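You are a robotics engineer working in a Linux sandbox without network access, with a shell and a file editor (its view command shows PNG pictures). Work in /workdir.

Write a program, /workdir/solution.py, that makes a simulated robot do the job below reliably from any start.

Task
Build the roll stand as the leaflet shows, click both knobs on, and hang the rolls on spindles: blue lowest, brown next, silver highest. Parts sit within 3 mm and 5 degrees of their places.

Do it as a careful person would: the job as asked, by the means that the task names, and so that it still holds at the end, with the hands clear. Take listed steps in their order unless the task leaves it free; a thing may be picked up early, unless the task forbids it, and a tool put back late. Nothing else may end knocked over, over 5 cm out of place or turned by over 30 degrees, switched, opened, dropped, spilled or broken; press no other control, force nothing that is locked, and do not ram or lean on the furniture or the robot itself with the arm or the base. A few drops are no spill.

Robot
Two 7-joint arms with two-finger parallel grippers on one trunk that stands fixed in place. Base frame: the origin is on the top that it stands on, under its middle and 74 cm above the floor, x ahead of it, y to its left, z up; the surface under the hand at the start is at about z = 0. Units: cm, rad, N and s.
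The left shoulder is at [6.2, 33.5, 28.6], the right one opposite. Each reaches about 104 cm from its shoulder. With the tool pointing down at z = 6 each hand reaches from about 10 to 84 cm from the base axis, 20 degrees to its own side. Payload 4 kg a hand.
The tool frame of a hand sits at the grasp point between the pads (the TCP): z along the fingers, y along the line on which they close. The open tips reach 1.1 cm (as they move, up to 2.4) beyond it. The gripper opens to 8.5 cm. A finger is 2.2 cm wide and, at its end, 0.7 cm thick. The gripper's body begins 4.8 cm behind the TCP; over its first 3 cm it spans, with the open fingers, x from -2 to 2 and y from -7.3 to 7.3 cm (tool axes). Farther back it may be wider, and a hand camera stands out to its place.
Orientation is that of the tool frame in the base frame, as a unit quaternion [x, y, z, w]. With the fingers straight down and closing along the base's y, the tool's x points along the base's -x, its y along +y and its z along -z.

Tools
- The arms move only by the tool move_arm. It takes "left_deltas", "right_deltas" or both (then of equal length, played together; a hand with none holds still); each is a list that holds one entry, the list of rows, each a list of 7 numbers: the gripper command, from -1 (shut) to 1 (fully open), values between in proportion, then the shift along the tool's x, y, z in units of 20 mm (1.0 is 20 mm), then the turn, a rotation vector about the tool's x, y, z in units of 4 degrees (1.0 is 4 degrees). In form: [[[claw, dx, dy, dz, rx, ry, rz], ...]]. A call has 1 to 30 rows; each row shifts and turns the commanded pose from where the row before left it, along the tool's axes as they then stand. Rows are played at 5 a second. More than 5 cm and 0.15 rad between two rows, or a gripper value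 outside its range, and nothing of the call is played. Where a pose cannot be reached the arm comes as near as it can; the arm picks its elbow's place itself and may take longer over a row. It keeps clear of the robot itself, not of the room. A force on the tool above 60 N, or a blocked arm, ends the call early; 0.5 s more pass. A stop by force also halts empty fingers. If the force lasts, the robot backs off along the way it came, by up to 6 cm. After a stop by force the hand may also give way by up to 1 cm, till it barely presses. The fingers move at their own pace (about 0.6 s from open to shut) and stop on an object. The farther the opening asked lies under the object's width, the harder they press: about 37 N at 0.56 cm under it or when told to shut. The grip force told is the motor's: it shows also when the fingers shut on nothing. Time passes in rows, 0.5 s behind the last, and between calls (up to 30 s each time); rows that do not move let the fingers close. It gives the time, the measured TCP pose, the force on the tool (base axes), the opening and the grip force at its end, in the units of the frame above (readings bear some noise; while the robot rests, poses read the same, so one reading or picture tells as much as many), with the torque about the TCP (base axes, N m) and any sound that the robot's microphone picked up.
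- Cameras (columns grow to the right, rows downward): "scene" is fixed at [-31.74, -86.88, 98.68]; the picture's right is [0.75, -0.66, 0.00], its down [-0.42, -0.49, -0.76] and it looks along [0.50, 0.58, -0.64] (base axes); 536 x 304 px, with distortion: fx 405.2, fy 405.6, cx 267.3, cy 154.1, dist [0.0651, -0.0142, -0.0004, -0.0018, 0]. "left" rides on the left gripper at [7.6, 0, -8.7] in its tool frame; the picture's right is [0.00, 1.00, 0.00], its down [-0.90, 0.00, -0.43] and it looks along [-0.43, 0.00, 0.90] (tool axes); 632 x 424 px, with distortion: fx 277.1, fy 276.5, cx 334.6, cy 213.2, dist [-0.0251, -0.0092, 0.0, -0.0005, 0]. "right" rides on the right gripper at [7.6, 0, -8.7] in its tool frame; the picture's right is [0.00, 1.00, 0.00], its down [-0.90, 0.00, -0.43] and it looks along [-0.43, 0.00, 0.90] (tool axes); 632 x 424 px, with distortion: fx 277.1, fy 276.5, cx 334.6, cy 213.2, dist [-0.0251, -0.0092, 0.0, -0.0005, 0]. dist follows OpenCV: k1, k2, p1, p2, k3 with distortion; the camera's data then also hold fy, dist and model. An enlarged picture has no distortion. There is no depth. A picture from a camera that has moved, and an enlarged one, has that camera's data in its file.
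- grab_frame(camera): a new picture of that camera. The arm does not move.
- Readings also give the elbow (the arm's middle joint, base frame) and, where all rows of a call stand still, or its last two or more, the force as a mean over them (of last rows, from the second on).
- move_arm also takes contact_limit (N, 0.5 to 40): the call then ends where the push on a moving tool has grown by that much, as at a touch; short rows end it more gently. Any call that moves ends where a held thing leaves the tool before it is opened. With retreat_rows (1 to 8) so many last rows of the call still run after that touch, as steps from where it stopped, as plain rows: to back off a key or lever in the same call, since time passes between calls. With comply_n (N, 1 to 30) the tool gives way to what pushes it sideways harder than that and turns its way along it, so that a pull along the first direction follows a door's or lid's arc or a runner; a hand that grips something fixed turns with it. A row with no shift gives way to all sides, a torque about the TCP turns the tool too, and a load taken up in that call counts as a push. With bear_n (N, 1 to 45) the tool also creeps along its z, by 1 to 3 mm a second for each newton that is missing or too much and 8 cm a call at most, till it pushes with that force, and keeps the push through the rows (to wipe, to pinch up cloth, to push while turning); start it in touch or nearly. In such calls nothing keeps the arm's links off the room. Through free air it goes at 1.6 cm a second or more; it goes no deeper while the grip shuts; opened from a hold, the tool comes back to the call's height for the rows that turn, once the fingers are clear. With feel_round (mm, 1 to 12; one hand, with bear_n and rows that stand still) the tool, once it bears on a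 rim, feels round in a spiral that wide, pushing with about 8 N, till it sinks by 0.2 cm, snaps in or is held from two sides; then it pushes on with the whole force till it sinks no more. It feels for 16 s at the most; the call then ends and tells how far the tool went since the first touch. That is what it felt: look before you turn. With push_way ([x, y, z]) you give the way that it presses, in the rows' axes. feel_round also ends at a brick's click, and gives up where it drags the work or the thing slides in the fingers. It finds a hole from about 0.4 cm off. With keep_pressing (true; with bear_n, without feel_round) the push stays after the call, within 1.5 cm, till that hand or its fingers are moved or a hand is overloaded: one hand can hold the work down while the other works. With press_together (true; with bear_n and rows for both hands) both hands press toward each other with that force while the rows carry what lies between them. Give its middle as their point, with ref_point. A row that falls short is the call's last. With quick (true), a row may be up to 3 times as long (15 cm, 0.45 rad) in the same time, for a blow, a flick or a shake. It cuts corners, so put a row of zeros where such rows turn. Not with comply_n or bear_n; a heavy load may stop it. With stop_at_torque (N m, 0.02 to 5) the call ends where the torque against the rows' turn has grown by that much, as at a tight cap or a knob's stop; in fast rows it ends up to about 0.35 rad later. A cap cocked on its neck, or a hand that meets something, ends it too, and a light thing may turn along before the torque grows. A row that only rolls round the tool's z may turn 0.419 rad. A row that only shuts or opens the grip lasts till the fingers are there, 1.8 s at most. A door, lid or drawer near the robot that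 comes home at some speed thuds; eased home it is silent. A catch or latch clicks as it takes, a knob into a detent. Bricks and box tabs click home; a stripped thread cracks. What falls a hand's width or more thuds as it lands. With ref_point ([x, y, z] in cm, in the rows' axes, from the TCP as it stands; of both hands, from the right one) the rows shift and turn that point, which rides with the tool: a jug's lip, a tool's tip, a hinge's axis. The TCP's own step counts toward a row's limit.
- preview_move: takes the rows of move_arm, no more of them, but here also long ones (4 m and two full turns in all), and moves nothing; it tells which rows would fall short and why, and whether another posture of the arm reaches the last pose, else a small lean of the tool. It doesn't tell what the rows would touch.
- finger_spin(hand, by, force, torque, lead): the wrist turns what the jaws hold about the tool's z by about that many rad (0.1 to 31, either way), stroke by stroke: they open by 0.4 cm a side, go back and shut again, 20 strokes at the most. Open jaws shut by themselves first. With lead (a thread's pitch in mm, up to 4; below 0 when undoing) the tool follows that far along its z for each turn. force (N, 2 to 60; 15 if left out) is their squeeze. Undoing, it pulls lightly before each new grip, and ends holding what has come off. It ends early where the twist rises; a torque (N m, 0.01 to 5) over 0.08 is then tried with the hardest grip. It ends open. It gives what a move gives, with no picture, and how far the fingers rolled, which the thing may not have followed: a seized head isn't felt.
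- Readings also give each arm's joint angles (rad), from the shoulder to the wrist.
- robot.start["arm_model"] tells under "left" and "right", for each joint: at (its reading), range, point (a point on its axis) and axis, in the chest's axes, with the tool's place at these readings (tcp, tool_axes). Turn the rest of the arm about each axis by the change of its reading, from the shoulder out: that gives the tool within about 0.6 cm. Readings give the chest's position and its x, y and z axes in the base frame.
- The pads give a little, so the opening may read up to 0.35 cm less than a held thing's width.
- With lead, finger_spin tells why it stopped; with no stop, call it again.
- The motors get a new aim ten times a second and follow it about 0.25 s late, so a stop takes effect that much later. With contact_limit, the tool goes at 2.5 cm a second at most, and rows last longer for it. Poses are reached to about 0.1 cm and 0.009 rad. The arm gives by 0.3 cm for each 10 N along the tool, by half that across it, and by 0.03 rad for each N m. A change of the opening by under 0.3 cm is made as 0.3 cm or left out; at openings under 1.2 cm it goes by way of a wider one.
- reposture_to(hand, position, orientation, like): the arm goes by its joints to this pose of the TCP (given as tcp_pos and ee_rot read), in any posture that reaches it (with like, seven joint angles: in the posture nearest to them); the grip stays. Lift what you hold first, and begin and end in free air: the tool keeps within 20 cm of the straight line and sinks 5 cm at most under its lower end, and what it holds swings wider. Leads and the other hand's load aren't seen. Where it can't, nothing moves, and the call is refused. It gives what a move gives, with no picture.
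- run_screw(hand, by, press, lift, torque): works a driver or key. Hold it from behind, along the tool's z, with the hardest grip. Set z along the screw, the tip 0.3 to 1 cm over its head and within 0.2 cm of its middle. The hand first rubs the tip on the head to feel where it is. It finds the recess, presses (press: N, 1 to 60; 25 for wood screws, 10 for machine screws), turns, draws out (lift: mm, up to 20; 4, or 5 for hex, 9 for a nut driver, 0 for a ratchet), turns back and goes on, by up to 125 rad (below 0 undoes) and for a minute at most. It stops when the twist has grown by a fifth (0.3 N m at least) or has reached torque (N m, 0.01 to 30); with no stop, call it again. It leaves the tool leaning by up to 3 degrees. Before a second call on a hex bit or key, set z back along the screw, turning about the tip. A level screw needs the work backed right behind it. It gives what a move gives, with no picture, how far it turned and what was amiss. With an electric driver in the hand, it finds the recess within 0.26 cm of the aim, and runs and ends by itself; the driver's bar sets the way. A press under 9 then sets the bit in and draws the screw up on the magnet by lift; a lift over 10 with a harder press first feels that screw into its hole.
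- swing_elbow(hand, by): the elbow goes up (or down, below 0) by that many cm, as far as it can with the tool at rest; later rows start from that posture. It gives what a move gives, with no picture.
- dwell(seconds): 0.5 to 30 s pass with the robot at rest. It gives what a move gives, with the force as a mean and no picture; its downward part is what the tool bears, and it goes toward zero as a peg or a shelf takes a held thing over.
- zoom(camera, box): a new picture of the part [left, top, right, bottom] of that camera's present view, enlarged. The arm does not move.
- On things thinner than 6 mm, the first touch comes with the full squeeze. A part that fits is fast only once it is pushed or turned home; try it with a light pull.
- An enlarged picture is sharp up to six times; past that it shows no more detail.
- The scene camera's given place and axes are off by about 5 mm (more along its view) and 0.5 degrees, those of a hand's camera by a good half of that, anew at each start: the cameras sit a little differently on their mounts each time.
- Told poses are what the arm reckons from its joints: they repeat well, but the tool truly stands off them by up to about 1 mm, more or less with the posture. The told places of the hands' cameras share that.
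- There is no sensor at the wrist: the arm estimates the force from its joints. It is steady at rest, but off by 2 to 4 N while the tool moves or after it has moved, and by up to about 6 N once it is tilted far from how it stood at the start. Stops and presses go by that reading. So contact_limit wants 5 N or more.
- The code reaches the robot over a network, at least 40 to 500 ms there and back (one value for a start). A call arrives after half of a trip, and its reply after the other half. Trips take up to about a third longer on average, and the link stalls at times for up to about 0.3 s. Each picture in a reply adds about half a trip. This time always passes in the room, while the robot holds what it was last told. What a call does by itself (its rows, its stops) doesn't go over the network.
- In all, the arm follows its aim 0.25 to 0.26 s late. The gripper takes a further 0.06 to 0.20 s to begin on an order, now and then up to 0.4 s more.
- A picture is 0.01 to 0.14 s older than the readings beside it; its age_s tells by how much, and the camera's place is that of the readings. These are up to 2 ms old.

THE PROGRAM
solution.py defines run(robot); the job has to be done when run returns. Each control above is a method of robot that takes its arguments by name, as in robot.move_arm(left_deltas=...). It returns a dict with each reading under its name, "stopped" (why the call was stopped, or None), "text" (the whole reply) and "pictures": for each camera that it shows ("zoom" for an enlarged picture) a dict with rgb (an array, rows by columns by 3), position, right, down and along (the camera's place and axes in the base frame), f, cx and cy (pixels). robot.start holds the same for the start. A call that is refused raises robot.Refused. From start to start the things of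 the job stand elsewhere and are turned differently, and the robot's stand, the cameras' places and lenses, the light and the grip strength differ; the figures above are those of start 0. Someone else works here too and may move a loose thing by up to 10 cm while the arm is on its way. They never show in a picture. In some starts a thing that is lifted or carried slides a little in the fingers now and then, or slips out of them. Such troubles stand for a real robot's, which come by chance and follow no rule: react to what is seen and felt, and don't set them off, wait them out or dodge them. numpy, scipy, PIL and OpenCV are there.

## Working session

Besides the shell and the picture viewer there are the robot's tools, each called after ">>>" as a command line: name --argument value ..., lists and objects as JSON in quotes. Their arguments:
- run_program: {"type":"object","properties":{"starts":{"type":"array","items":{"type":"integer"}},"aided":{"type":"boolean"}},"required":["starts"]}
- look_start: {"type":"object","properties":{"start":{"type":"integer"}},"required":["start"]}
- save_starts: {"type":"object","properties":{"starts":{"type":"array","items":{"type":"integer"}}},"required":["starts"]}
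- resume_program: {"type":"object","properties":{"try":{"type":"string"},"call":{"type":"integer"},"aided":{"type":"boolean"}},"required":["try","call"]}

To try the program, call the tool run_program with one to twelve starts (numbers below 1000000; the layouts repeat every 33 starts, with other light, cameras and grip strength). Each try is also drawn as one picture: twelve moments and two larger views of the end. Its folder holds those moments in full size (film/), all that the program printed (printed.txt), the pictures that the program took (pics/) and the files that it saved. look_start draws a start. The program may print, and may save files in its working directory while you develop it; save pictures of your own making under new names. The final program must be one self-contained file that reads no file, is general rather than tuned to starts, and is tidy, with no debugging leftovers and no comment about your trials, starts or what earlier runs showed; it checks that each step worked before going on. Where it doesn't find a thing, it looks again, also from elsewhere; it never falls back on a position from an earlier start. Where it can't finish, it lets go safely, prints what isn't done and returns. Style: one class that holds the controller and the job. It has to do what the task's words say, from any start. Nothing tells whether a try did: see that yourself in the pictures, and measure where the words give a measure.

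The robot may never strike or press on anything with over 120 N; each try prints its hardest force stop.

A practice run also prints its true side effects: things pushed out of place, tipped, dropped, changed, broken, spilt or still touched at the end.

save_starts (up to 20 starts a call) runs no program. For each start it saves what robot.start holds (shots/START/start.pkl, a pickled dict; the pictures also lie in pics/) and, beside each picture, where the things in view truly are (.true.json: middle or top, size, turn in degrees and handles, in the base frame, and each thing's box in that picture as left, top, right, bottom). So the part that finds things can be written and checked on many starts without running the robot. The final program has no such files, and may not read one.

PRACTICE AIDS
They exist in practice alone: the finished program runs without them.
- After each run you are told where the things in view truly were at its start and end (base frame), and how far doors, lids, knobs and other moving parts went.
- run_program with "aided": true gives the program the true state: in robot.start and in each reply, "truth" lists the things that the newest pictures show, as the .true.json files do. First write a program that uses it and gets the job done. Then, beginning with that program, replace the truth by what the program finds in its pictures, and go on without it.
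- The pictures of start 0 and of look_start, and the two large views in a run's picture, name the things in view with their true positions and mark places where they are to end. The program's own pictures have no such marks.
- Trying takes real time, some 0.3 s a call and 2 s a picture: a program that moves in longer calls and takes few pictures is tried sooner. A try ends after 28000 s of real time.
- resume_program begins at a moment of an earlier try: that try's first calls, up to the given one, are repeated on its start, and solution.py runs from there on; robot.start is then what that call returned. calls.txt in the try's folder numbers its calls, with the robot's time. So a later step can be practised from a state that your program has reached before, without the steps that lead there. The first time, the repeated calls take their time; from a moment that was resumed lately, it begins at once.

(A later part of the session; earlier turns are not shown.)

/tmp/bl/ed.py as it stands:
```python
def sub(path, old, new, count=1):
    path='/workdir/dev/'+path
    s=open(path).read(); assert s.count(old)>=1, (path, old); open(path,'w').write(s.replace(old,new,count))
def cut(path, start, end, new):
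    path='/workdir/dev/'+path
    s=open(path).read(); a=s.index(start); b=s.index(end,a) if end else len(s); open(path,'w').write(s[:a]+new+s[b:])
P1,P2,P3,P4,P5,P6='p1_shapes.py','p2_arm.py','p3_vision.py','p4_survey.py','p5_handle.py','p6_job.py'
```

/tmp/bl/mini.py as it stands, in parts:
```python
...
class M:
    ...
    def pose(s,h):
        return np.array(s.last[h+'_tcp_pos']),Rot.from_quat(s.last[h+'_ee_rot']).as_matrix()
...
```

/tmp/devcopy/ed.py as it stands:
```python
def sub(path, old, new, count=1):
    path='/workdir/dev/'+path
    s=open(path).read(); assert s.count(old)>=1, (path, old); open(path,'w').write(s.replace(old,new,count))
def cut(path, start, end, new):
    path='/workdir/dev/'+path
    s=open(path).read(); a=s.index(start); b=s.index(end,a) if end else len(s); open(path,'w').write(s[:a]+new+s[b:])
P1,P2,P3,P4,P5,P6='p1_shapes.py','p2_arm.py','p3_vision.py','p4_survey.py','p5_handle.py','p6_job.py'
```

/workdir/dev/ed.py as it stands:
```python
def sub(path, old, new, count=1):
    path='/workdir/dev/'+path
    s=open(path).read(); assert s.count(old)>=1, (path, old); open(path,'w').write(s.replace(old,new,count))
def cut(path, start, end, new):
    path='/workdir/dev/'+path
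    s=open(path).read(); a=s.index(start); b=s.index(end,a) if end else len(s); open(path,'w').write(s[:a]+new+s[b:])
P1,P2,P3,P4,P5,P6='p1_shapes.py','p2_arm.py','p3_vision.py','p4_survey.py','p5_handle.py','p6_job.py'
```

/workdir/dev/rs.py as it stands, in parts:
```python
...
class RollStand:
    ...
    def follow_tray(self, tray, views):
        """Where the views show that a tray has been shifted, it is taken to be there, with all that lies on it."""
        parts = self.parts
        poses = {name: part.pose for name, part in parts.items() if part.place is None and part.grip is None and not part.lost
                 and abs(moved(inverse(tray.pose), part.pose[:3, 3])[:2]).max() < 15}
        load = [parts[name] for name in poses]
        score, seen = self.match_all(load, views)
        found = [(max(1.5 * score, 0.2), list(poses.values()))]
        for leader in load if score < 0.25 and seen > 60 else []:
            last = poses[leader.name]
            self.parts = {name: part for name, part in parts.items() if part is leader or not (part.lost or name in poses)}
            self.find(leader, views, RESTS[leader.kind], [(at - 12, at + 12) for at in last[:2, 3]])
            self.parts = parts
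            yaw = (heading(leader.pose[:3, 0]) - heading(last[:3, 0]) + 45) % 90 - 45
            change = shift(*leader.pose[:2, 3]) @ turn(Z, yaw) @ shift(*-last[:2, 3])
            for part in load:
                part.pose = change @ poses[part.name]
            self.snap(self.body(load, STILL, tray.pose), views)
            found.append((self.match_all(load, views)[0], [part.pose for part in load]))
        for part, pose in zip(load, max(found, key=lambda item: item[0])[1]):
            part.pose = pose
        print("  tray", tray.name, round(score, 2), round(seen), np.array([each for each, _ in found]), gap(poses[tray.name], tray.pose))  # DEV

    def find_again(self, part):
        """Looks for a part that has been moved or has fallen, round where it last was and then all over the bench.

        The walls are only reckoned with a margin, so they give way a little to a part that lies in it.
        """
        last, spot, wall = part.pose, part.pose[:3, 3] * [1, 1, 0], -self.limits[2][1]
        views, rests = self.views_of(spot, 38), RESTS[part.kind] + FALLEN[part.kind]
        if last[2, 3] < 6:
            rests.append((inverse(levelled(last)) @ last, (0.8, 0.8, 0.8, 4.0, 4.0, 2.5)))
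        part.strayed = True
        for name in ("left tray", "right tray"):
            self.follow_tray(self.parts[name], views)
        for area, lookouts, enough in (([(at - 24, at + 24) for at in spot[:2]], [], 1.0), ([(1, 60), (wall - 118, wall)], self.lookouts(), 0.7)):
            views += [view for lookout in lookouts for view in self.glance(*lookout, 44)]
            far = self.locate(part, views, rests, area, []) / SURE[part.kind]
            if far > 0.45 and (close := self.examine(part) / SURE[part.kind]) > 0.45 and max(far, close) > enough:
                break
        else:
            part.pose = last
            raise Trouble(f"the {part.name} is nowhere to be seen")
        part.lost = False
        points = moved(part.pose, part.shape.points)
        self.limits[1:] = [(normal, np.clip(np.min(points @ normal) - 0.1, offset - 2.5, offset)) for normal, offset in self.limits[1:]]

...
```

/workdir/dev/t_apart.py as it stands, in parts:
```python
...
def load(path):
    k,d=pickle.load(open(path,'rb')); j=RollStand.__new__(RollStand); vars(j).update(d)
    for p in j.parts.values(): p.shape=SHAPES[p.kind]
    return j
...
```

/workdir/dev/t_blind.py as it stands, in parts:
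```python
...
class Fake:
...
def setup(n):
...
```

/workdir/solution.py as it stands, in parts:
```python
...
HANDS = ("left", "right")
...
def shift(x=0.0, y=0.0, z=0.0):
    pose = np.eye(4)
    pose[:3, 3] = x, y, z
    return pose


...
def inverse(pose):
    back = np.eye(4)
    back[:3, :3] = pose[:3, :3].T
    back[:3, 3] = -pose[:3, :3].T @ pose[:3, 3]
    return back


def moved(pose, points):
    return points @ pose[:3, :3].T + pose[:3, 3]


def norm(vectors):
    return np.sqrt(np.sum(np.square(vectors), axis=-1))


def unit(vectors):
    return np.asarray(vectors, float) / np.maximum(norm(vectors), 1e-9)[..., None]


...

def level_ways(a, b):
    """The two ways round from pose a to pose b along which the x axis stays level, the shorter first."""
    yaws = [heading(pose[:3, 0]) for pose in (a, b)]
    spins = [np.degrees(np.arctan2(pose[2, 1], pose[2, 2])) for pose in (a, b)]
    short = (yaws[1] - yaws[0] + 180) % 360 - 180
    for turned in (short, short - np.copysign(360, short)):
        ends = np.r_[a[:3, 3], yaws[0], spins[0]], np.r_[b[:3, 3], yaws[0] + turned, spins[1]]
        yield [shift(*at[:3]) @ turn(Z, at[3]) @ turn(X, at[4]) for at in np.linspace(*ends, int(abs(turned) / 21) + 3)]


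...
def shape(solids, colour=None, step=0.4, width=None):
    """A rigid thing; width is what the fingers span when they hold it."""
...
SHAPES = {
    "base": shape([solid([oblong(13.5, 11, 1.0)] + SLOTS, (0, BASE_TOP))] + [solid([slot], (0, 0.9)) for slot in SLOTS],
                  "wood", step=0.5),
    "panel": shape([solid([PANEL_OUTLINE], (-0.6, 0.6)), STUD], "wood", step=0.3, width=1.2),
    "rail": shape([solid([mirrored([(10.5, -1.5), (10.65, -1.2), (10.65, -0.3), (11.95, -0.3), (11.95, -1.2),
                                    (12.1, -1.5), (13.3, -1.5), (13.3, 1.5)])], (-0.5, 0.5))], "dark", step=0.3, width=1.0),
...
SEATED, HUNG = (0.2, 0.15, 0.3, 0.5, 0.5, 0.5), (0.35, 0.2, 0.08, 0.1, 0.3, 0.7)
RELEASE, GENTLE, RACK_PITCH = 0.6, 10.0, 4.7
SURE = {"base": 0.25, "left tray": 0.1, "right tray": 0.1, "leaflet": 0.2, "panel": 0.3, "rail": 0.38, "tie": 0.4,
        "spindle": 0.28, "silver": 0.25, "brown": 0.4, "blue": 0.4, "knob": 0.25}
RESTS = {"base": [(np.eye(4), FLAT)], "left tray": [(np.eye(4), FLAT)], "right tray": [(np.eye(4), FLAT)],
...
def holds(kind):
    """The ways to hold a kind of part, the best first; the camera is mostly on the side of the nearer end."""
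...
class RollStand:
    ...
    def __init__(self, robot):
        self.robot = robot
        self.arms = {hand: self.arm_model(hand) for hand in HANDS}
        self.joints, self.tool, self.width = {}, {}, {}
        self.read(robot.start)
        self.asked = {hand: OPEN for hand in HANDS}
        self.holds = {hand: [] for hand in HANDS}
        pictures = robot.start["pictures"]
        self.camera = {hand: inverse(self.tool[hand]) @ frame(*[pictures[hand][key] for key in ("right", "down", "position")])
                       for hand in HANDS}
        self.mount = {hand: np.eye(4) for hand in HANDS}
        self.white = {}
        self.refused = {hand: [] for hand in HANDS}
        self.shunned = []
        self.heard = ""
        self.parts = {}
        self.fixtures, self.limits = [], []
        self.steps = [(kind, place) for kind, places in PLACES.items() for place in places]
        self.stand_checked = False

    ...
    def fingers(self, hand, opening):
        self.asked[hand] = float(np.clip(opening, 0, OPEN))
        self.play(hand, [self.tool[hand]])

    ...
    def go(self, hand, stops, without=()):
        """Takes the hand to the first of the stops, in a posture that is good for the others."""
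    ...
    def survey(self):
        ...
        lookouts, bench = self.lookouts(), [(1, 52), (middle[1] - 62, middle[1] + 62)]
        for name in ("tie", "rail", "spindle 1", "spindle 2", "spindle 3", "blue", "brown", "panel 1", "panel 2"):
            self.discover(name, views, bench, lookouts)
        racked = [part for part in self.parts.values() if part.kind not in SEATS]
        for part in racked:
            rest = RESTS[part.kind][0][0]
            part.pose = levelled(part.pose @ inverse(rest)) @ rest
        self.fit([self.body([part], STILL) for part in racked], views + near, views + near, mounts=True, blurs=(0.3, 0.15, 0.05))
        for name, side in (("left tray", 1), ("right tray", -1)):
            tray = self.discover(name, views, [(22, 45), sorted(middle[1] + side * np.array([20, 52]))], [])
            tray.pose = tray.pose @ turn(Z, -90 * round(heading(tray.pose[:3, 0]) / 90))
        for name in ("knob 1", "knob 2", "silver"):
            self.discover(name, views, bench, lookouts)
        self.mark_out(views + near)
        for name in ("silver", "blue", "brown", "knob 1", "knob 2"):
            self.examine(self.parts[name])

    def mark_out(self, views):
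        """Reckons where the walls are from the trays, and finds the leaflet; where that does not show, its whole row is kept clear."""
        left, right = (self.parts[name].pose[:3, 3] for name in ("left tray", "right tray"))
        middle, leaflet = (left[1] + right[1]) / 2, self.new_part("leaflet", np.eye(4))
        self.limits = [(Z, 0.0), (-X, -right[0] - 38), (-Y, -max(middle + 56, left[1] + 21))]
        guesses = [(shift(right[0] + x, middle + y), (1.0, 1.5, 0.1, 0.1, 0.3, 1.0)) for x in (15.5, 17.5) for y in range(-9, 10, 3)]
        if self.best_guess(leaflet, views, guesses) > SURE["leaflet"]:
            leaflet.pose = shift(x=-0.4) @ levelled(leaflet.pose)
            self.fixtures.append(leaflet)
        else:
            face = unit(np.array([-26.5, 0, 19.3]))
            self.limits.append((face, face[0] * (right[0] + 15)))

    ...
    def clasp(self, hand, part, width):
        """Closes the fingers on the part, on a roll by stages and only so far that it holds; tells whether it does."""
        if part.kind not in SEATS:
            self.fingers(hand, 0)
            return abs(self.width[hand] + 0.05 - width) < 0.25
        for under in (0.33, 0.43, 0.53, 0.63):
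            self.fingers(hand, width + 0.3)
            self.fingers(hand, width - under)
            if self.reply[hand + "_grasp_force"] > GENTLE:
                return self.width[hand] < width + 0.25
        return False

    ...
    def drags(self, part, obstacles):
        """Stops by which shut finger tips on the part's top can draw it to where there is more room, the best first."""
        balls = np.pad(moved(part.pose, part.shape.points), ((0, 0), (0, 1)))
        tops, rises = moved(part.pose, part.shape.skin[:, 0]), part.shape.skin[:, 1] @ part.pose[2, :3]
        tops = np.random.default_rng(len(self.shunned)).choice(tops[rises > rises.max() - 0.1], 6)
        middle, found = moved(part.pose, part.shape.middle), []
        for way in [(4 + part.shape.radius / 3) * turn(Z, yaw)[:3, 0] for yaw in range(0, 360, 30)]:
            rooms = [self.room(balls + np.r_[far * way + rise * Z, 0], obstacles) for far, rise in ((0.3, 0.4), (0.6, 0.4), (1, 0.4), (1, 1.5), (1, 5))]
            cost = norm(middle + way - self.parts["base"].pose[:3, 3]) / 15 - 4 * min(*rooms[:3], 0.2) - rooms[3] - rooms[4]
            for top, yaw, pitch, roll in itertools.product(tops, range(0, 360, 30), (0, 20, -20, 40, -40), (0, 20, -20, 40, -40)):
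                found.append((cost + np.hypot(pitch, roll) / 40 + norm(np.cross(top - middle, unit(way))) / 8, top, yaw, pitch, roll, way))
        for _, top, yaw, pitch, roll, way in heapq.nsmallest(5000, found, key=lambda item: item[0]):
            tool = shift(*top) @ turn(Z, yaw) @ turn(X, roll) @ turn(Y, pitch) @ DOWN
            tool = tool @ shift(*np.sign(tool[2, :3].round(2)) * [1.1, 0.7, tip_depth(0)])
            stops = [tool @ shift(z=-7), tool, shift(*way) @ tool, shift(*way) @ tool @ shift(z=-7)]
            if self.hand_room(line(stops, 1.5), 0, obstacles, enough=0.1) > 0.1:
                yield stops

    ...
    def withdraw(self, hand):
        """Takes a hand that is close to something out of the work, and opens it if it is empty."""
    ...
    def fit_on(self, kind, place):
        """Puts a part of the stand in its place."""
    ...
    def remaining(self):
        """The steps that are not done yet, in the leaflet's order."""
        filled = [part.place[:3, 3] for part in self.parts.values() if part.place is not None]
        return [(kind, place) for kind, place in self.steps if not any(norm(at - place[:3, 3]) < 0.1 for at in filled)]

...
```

```bash
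cd /workdir
cut -c1-200 runs/041_start830/verbose.txt | sed -n '20,125p'; ls runs/041_start830
```

```text
 examine brown 2 [0.7] [39.34 45.08  3.88] [ 0.  1. -0.]
 examine knob 1 2 [0.43 0.34 0.3  0.33 0.31 0.28 0.26 0.27 0.32 0.29 0.27 0.28 0.24 0.29] [ 15.01 -19.76   1.01] [-0.  0.  1.]
  bore 0.95 1.13  bore 0.95 1.11  refused 2 [-1.23 -0.78 -1.24  2.18 -0.71  1.47 -2.84] [ 1.29  0.27 -0.06  2.43  0.31  0.37 -1.11]
 examine knob 2 2 [0.51 0.32 0.32 0.31 0.19 0.23 0.27 0.3  0.3  0.35 0.33 0.28 0.34 0.29] [15.45 -7.04  0.93] [-0.    0.01  1.  ]
  bore 0.95 1.07  bore 0.95 1.15# 44
facing [1.6 1.1 1.  0.5 1.  1.1 4.9 2.  4.1] [1.9 1.4 0.3 1.2 1.  0.9 6.5 2.8 4.1]
# 44 panel
panel left 1.54 136.4
 pick panel 2 left [-0.09 -0.    0.08 -0.23  0.22 -0.05] 0.42
Trouble: the panel 2 slipped out of the left hand.
stand 0.59 [ 0.09 -0.02 -0.03 -0.07  0.05 -0.02]
  tray left tray 0.4 548 [0.6] [0. 0. 0. 0. 0. 0.]
  tray right tray 0.0 0 [0.2] [0. 0. 0. 0. 0. 0.]
panel 2 0.56 [50.2 43.8  2.3]
 examine panel 2 2 [0.6] [50.19 43.81  2.58] [ 0.01 -1.   -0.  ]
FOUND 69 panel 2 [56.97 43.89  1.61] [ 0.01 -1.   -0.  ] [([44.5, 45.0, 8.9], -90.0, 0), ([56.9, 43.9, 1.5], -89.0, 98)]
panel left 4.41 234.3
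 pick panel 2 left [-0.   -0.01 -0.05  0.02 -0.13 -0.07] 0.6
  hand [ 0.03  0.05 -0.02  0.24  0.1 ] 0.56
  meet [34. 16. 25.] 45 45 -170
 pick panel 2 right [ 0.08  0.05 -0.11 -0.26 -0.22  0.03] 0.48
  hand [ 0.04  0.07 -0.1   0.05 -0.1 ] 0.51
  hand [ 0.04  0.07 -0.1  -0.04 -0.04] 0.37 [-0.21  0.02  0.08 -0.03  0.01] 0.52
  stand 0.50
  hand [ 0.04  0.06 -0.1   0.01  0.01] 0.41 [-0.06  0.02  0.16  0.04 -0.02] 0.50
  stand 0.27
  lower 0.41 [1.1, -1.6, -1.4] True
  hand [-0.    0.06 -0.14  0.61 -0.04] 0.43 [ 0.06 -0.04  0.13  0.04  0.03] 0.50
  misfit 0.55
  confirm panel 2 0.41 0.16 [ 0.09 -0.03  0.1  -0.21 -0.16  0.12]
# 102 panel
panel left 1.29 309.8
 pick panel 1 left [-0.    0.01  0.06 -0.03 -0.07  0.14] 0.39
  hand [ 0.07  0.06 -0.01  0.33  0.07] 0.53
  hand [ 0.07  0.06  0.02 -0.17  0.09] 0.46 [ 0.1  -0.    0.02  0.   -0.09] 0.61
  stand 0.55
  hand [ 0.07  0.05  0.02 -0.08  0.08] 0.49 [-0.04 -0.02  0.02 -0.05 -0.04] 0.60
  stand 0.54
  lower 0.07 [0.2, -0.3, 0.5] True
  hand [ 0.07  0.05  0.02 -0.31  0.1 ] 0.50 [ 0.05  0.01  0.01 -0.04 -0.04] 0.58
  misfit 0.12
  confirm panel 1 0.39 0.13 [-0.05 -0.03 -0.06 -0.2  -0.17  0.13]
# 124 rail
rail right 0.17 365.6
 pick rail right [-0.09 -0.17  0.09  0.04  0.04 -0.19] 0.58
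Trouble: the rail slipped out of the right hand.
stand 0.4 [-0.01  0.02  0.06 -0.06  0.49  0.17]
  tray left tray 0.0 0 [0.2] [0. 0. 0. 0. 0. 0.]
  tray right tray 0.29 696 [0.44] [0. 0. 0. 0. 0. 0.]
rail 0.43 [ 46.  -22.    2.3]
 examine rail 2 [0.47] [ 46.03 -21.95   2.29] [ 0.01 -1.    0.  ]
FOUND 155 rail [ 46.03 -21.95   2.29] [ 0.01 -1.    0.  ] [([46.1, -22.0, 2.4], -89.0, 49)]
  drag right [ 45.52 -24.68   5.92] [ 52.85 -28.91   5.92] 0
Trouble: no hand could take the rail where it lay.
stand 0.43 [ 0.06  0.04  0.12 -0.1   0.37 -0.11]
  tray left tray 0.0 0 [0.2] [0. 0. 0. 0. 0. 0.]
  tray right tray 0.05 730 [0.2  0.35 0.2  0.19 0.35 0.35] [ 1.06 -0.48  0.01 -0.03 -0.05 -0.39]
rail 0.51 [ 47.1 -22.7   1.7]
 examine rail 2 [0.57] [ 47.14 -22.69   1.88] [-0.01 -1.    0.  ]
FOUND 179 rail [ 47.14 -22.69   1.88] [-0.01 -1.    0.  ] [([47.2, -22.7, 2.0], -90.0, 71)]
  drag right [ 47.29 -22.99   4.8 ] [ 54.62 -27.22   4.8 ] 0
Trouble: no hand could take the rail where it lay.
stand 0.42 [ 0.02  0.    0.11 -0.09  0.4   0.07]
  tray left tray 0.0 0 [0.2] [0. 0. 0. 0. 0. 0.]
  tray right tray 0.05 768 [0.2  0.34 0.13 0.34 0.19 0.34] [ 1.06 -0.62  0.01 -0.02 -0.06 -0.04]
rail 0.51 [ 48.2 -23.3   1.8]
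 examine rail 2 [0.56] [ 48.24 -23.36   2.03] [ 0.  1. -0.]
FOUND 203 rail [ 48.24 -23.36   2.03] [ 0.  1. -0.] [([48.3, -23.4, 2.0], -90.0, 71)]
  drag right [ 48.4  -23.06   4.95] [ 55.73 -27.29   4.95] 0
Trouble: no hand could take the rail where it lay.
stand 0.42 [-0.05 -0.01  0.13 -0.1   0.35 -0.07]
  tray left tray 0.0 0 [0.2] [0. 0. 0. 0. 0. 0.]
  tray right tray 0.29 759 [0.43] [0. 0. 0. 0. 0. 0.]
rail 0.48 [ 48.3 -23.4   1.7]
 examine rail 2 [0.58] [ 48.34 -23.39   2.03] [0. 1. 0.]
FOUND 227 rail [ 48.34 -23.39   2.03] [0. 1. 0.] [([48.4, -23.5, 2.0], -90.0, 71)]
  drag right [ 48.5  -23.09   4.94] [ 55.83 -27.32   4.94] 0
Trouble: no hand could take the rail where it lay.
stand 0.41 [-0.    0.02  0.08 -0.06  0.44  0.13]
  tray left tray 0.0 0 [0.2] [0. 0. 0. 0. 0. 0.]
  tray right tray 0.17 754 [0.26 0.35 0.35 0.11 0.18 0.35] [ 0.29 -0.12 -0.01 -0.02 -0.06  0.03]
rail 0.46 [ 48.5 -23.5   1.8]
 examine rail 2 [0.57] [ 48.48 -23.57   1.99] [-0.01 -1.   -0.  ]
FOUND 251 rail [ 48.48 -23.57   1.99] [-0.01 -1.   -0.  ] [([48.6, -23.6, 2.0], -90.0, 71)]
  drag right [ 48.64 -23.87   4.91] [ 55.97 -28.11   4.91] 0
Trouble: no hand could take the rail where it lay.
stand 0.42 [ 0.04 -0.    0.1  -0.06  0.41 -0.07]
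  tray left tray 0.0 0 [0.2] [0. 0. 0. 0. 0. 0.]
  tray right tray 0.06 767 [0.2  0.34 0.21 0.18 0.34 0.34] [ 0.75 -0.62  0.01  0.   -0.05  0.7 ]
rail 0.55 [ 49.2 -24.    1.8]
 examine rail 2 [0.57] [ 49.22 -24.04   1.88] [-0.01  1.   -0.  ]
FOUND 275 rail [ 49.22 -24.04   1.88] [-0.01  1.   -0.  ] [([49.3, -24.1, 2.0], -90.0, 71)]
  drag right [ 49.37 -23.74   4.8 ] [ 56.7  -27.97   4.8 ] 0
Trouble: no hand could take the rail where it lay.
stand 0.42 [ 0.02 -0.01  0.09 -0.03  0.28  0.08]
  tray left tray 0.0 0 [0.2] [0. 0. 0. 0. 0. 0.]
  tray right tray 0.33 759 [0.5] [0. 0. 0. 0. 0. 0.]
rail 0.47 [ 49.2 -24.1   1.8]
 examine rail 2 [0.57] [ 49.31 -24.05   1.93] [-0.01  1.   -0.  ]
FOUND 299 rail [ 49.31 -24.05   1.93] [-0.01  1.   -0.  ] [([49.4, -24.1, 2.0], -90.0, 71)]
  drag right [ 49.47 -23.75   4.85] [ 56.8  -27.98   4.85] 0
Trouble: no hand could take the rail where it lay.
stand 0.43 [-0.    0.07  0.09  0.02  0.31 -0.18]
  tray left tray 0.0 0 [0.2] [0. 0. 0. 0. 0. 0.]
  tray right tray 0.07 761 [0.2  0.33 0.2  0.17 0.34 0.34] [ 0.79 -0.46  0.03 -0.02 -0.03 -0.11]
rail 0.48 [ 50.  -24.5   2. ]
calls.txt
ck_0.pkl
ck_102.pkl
ck_124.pkl
ck_142.pkl
ck_170.pkl
ck_194.pkl
ck_218.pkl
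ck_242.pkl
ck_266.pkl
ck_290.pkl
ck_314.pkl
ck_338.pkl
ck_362.pkl
ck_387.pkl
ck_44.pkl
ck_60.pkl
film
film.png
log.pkl
pics
printed.txt
solution.py
verbose.txt
```

View /workdir/runs/041_start830/film.png

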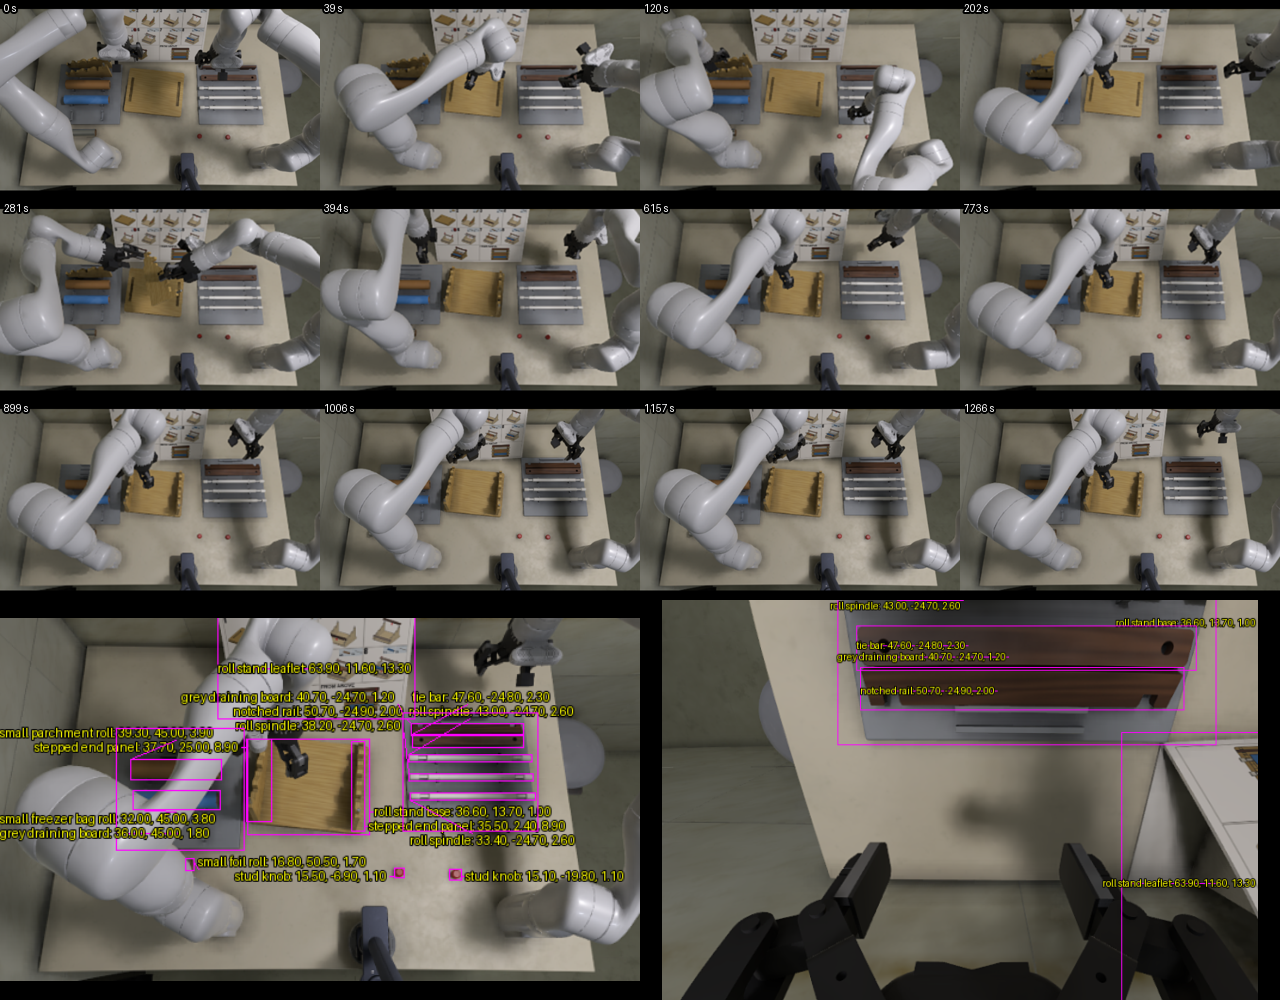

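```bash
cd /workdir/dev; python3 - <<'EOF'
from ed import *
sub(P1, '''def level_ways(a, b):
''', '''def over(tray, point):
    return abs(moved(inverse(tray.pose), point)[:2]).max() < 15


def level_ways(a, b):
''')
sub(P4, '''        poses = {name: part.pose for name, part in parts.items() if part.place is None and part.grip is None and not part.lost
                 and abs(moved(inverse(tray.pose), part.pose[:3, 3])[:2]).max() < 15}
''', '''        poses = {name: part.pose for name, part in parts.items()
                 if part.place is None and part.grip is None and not part.lost and over(tray, part.pose[:3, 3])}
''')
sub(P4, '''        for name in ("left tray", "right tray"):
            self.follow_tray(self.parts[name], views)
''', '''        for name in TRAYS:
            self.follow_tray(self.parts[name], views)
''')
sub(P4, '''for name, side in (("left tray", 1), ("right tray", -1)):''', '''for name, side in zip(TRAYS, (1, -1)):''')
sub(P4, '''for name in ("left tray", "right tray"))''', '''for name in TRAYS)''')
sub(P1, '''RELEASE, GENTLE, RACK_PITCH = 0.6, 10.0, 4.7
''', '''RELEASE, GENTLE, RACK_PITCH = 0.6, 10.0, 4.7
TRAYS = ("left tray", "right tray")
''')
sub(P2, '''        self.shunned = []
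''', '''        self.shunned, self.dragged = [], []
''')
sub(P5, '''        """Stops by which shut finger tips on the part's top can draw it to where there is more room, the best first."""
''', '''        """Stops by which shut finger tips on the part's top can draw it to where there is more room, the best first.

        On a tray the way should run along the ribs, and nowhere should it be one in which the part has stuck before.
        """
''')
sub(P5, "default_rng(len(self.shunned))", "default_rng(len(self.dragged))")
sub(P5, '''        middle, found = moved(part.pose, part.shape.middle), []
''', '''        middle, found = moved(part.pose, part.shape.middle), []
        barred = [side * tray.pose[:3, 0] for tray in map(self.parts.get, TRAYS) if over(tray, middle) for side in (1, -1)]
        barred += [unit(way) for start, way in self.dragged if norm(middle - start) < 0.4 * norm(way)]
''')
sub(P5, '''- rooms[3] - rooms[4]
''', '''- rooms[3] - rooms[4]
            cost += sum(8 * max(unit(way) @ other, 0) for other in barred)
''')
sub(P5, '''                self.fingers(hand, 0)
                self.go(hand, stops, [part])
''', '''                self.dragged.append((moved(part.pose, part.shape.middle), (stops[2] - stops[1])[:3, 3]))
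                self.fingers(hand, 0)
                self.go(hand, stops, [part])
''')
EOF
cd ..; python3 build.py; cp final_v2.py solution.py; cd dev; cat > t_rail.py <<'EOF'
from t_blind import *
import __main__, types
def case(ck):
    out=io.StringIO(); t=time.time(); res=[]
    with contextlib.redirect_stdout(out):
        r,j=setup(830); k,d=pickle.load(open(f'/workdir/runs/041_start830/ck_{ck}.pkl','rb'))
        j.parts,j.joints,j.tool,j.width,j.limits,j.steps,j.fixtures=[d[a] for a in 'parts joints tool width limits steps fixtures'.split()]; r.q={h:j.joints[h].copy() for h in HANDS}; r.w=dict(j.width)
        for p in j.parts.values(): p.shape=SHAPES[p.kind]
        s=j.parts['rail']; print('rail',s.pose[:3,3],s.pose[:3,1])
        for n in range(4):
            s.lost=False
            try: j.fit_on(*j.remaining()[0]); res.append('OK'); break
            except Trouble as e:
                res.append(str(e)[:20])
                if j.dragged: s.pose=shift(*0.9*j.dragged[-1][1])@s.pose
                for h in HANDS: j.withdraw(h)
    return f'{ck} {res} cpu={time.time()-t:.0f} '+' | '.join(l.strip() for l in out.getvalue().splitlines() if l.split()[0] in ('rail','meet','drag'))
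mv=Fake.move_arm
def move_arm(s,**k):
    o=mv(s,**k)
    for h in HANDS:
        if s.w[h] is None or k.get('bear_n') and h+'_deltas' in k and not s.j.holds[h]: s.w[h]=o[h+'_grip_width']=0.0
    return o
Fake.move_arm=move_arm
if __name__=='__main__':
    with Pool(2) as p:
        for s in p.imap(case,(170,194)): print(s,flush=True)
EOF
time python3 t_rail.py
```

```text
170 ['no hand could take t', 'OK'] cpu=9 rail [ 46.029 -21.953   2.286] [-0.728 -0.006  0.686] | drag right [ 45.904 -18.628   5.503] [ 45.904 -27.091   5.503] 0 | rail right 13.47 23 | meet [ 34. -16.  25.] 25 0 -90
194 ['no hand could take t', 'OK'] cpu=6 rail [ 47.136 -22.688   1.879] [-0.948  0.007  0.319] | drag right [ 47.293 -22.99    4.798] [ 51.525 -30.319   4.798] 0 | rail right 5.68 22 | meet [ 34. -16.  25.] 45 45 -170
real	0m10.524s
user	0m16.162s
sys	0m0.693s
```

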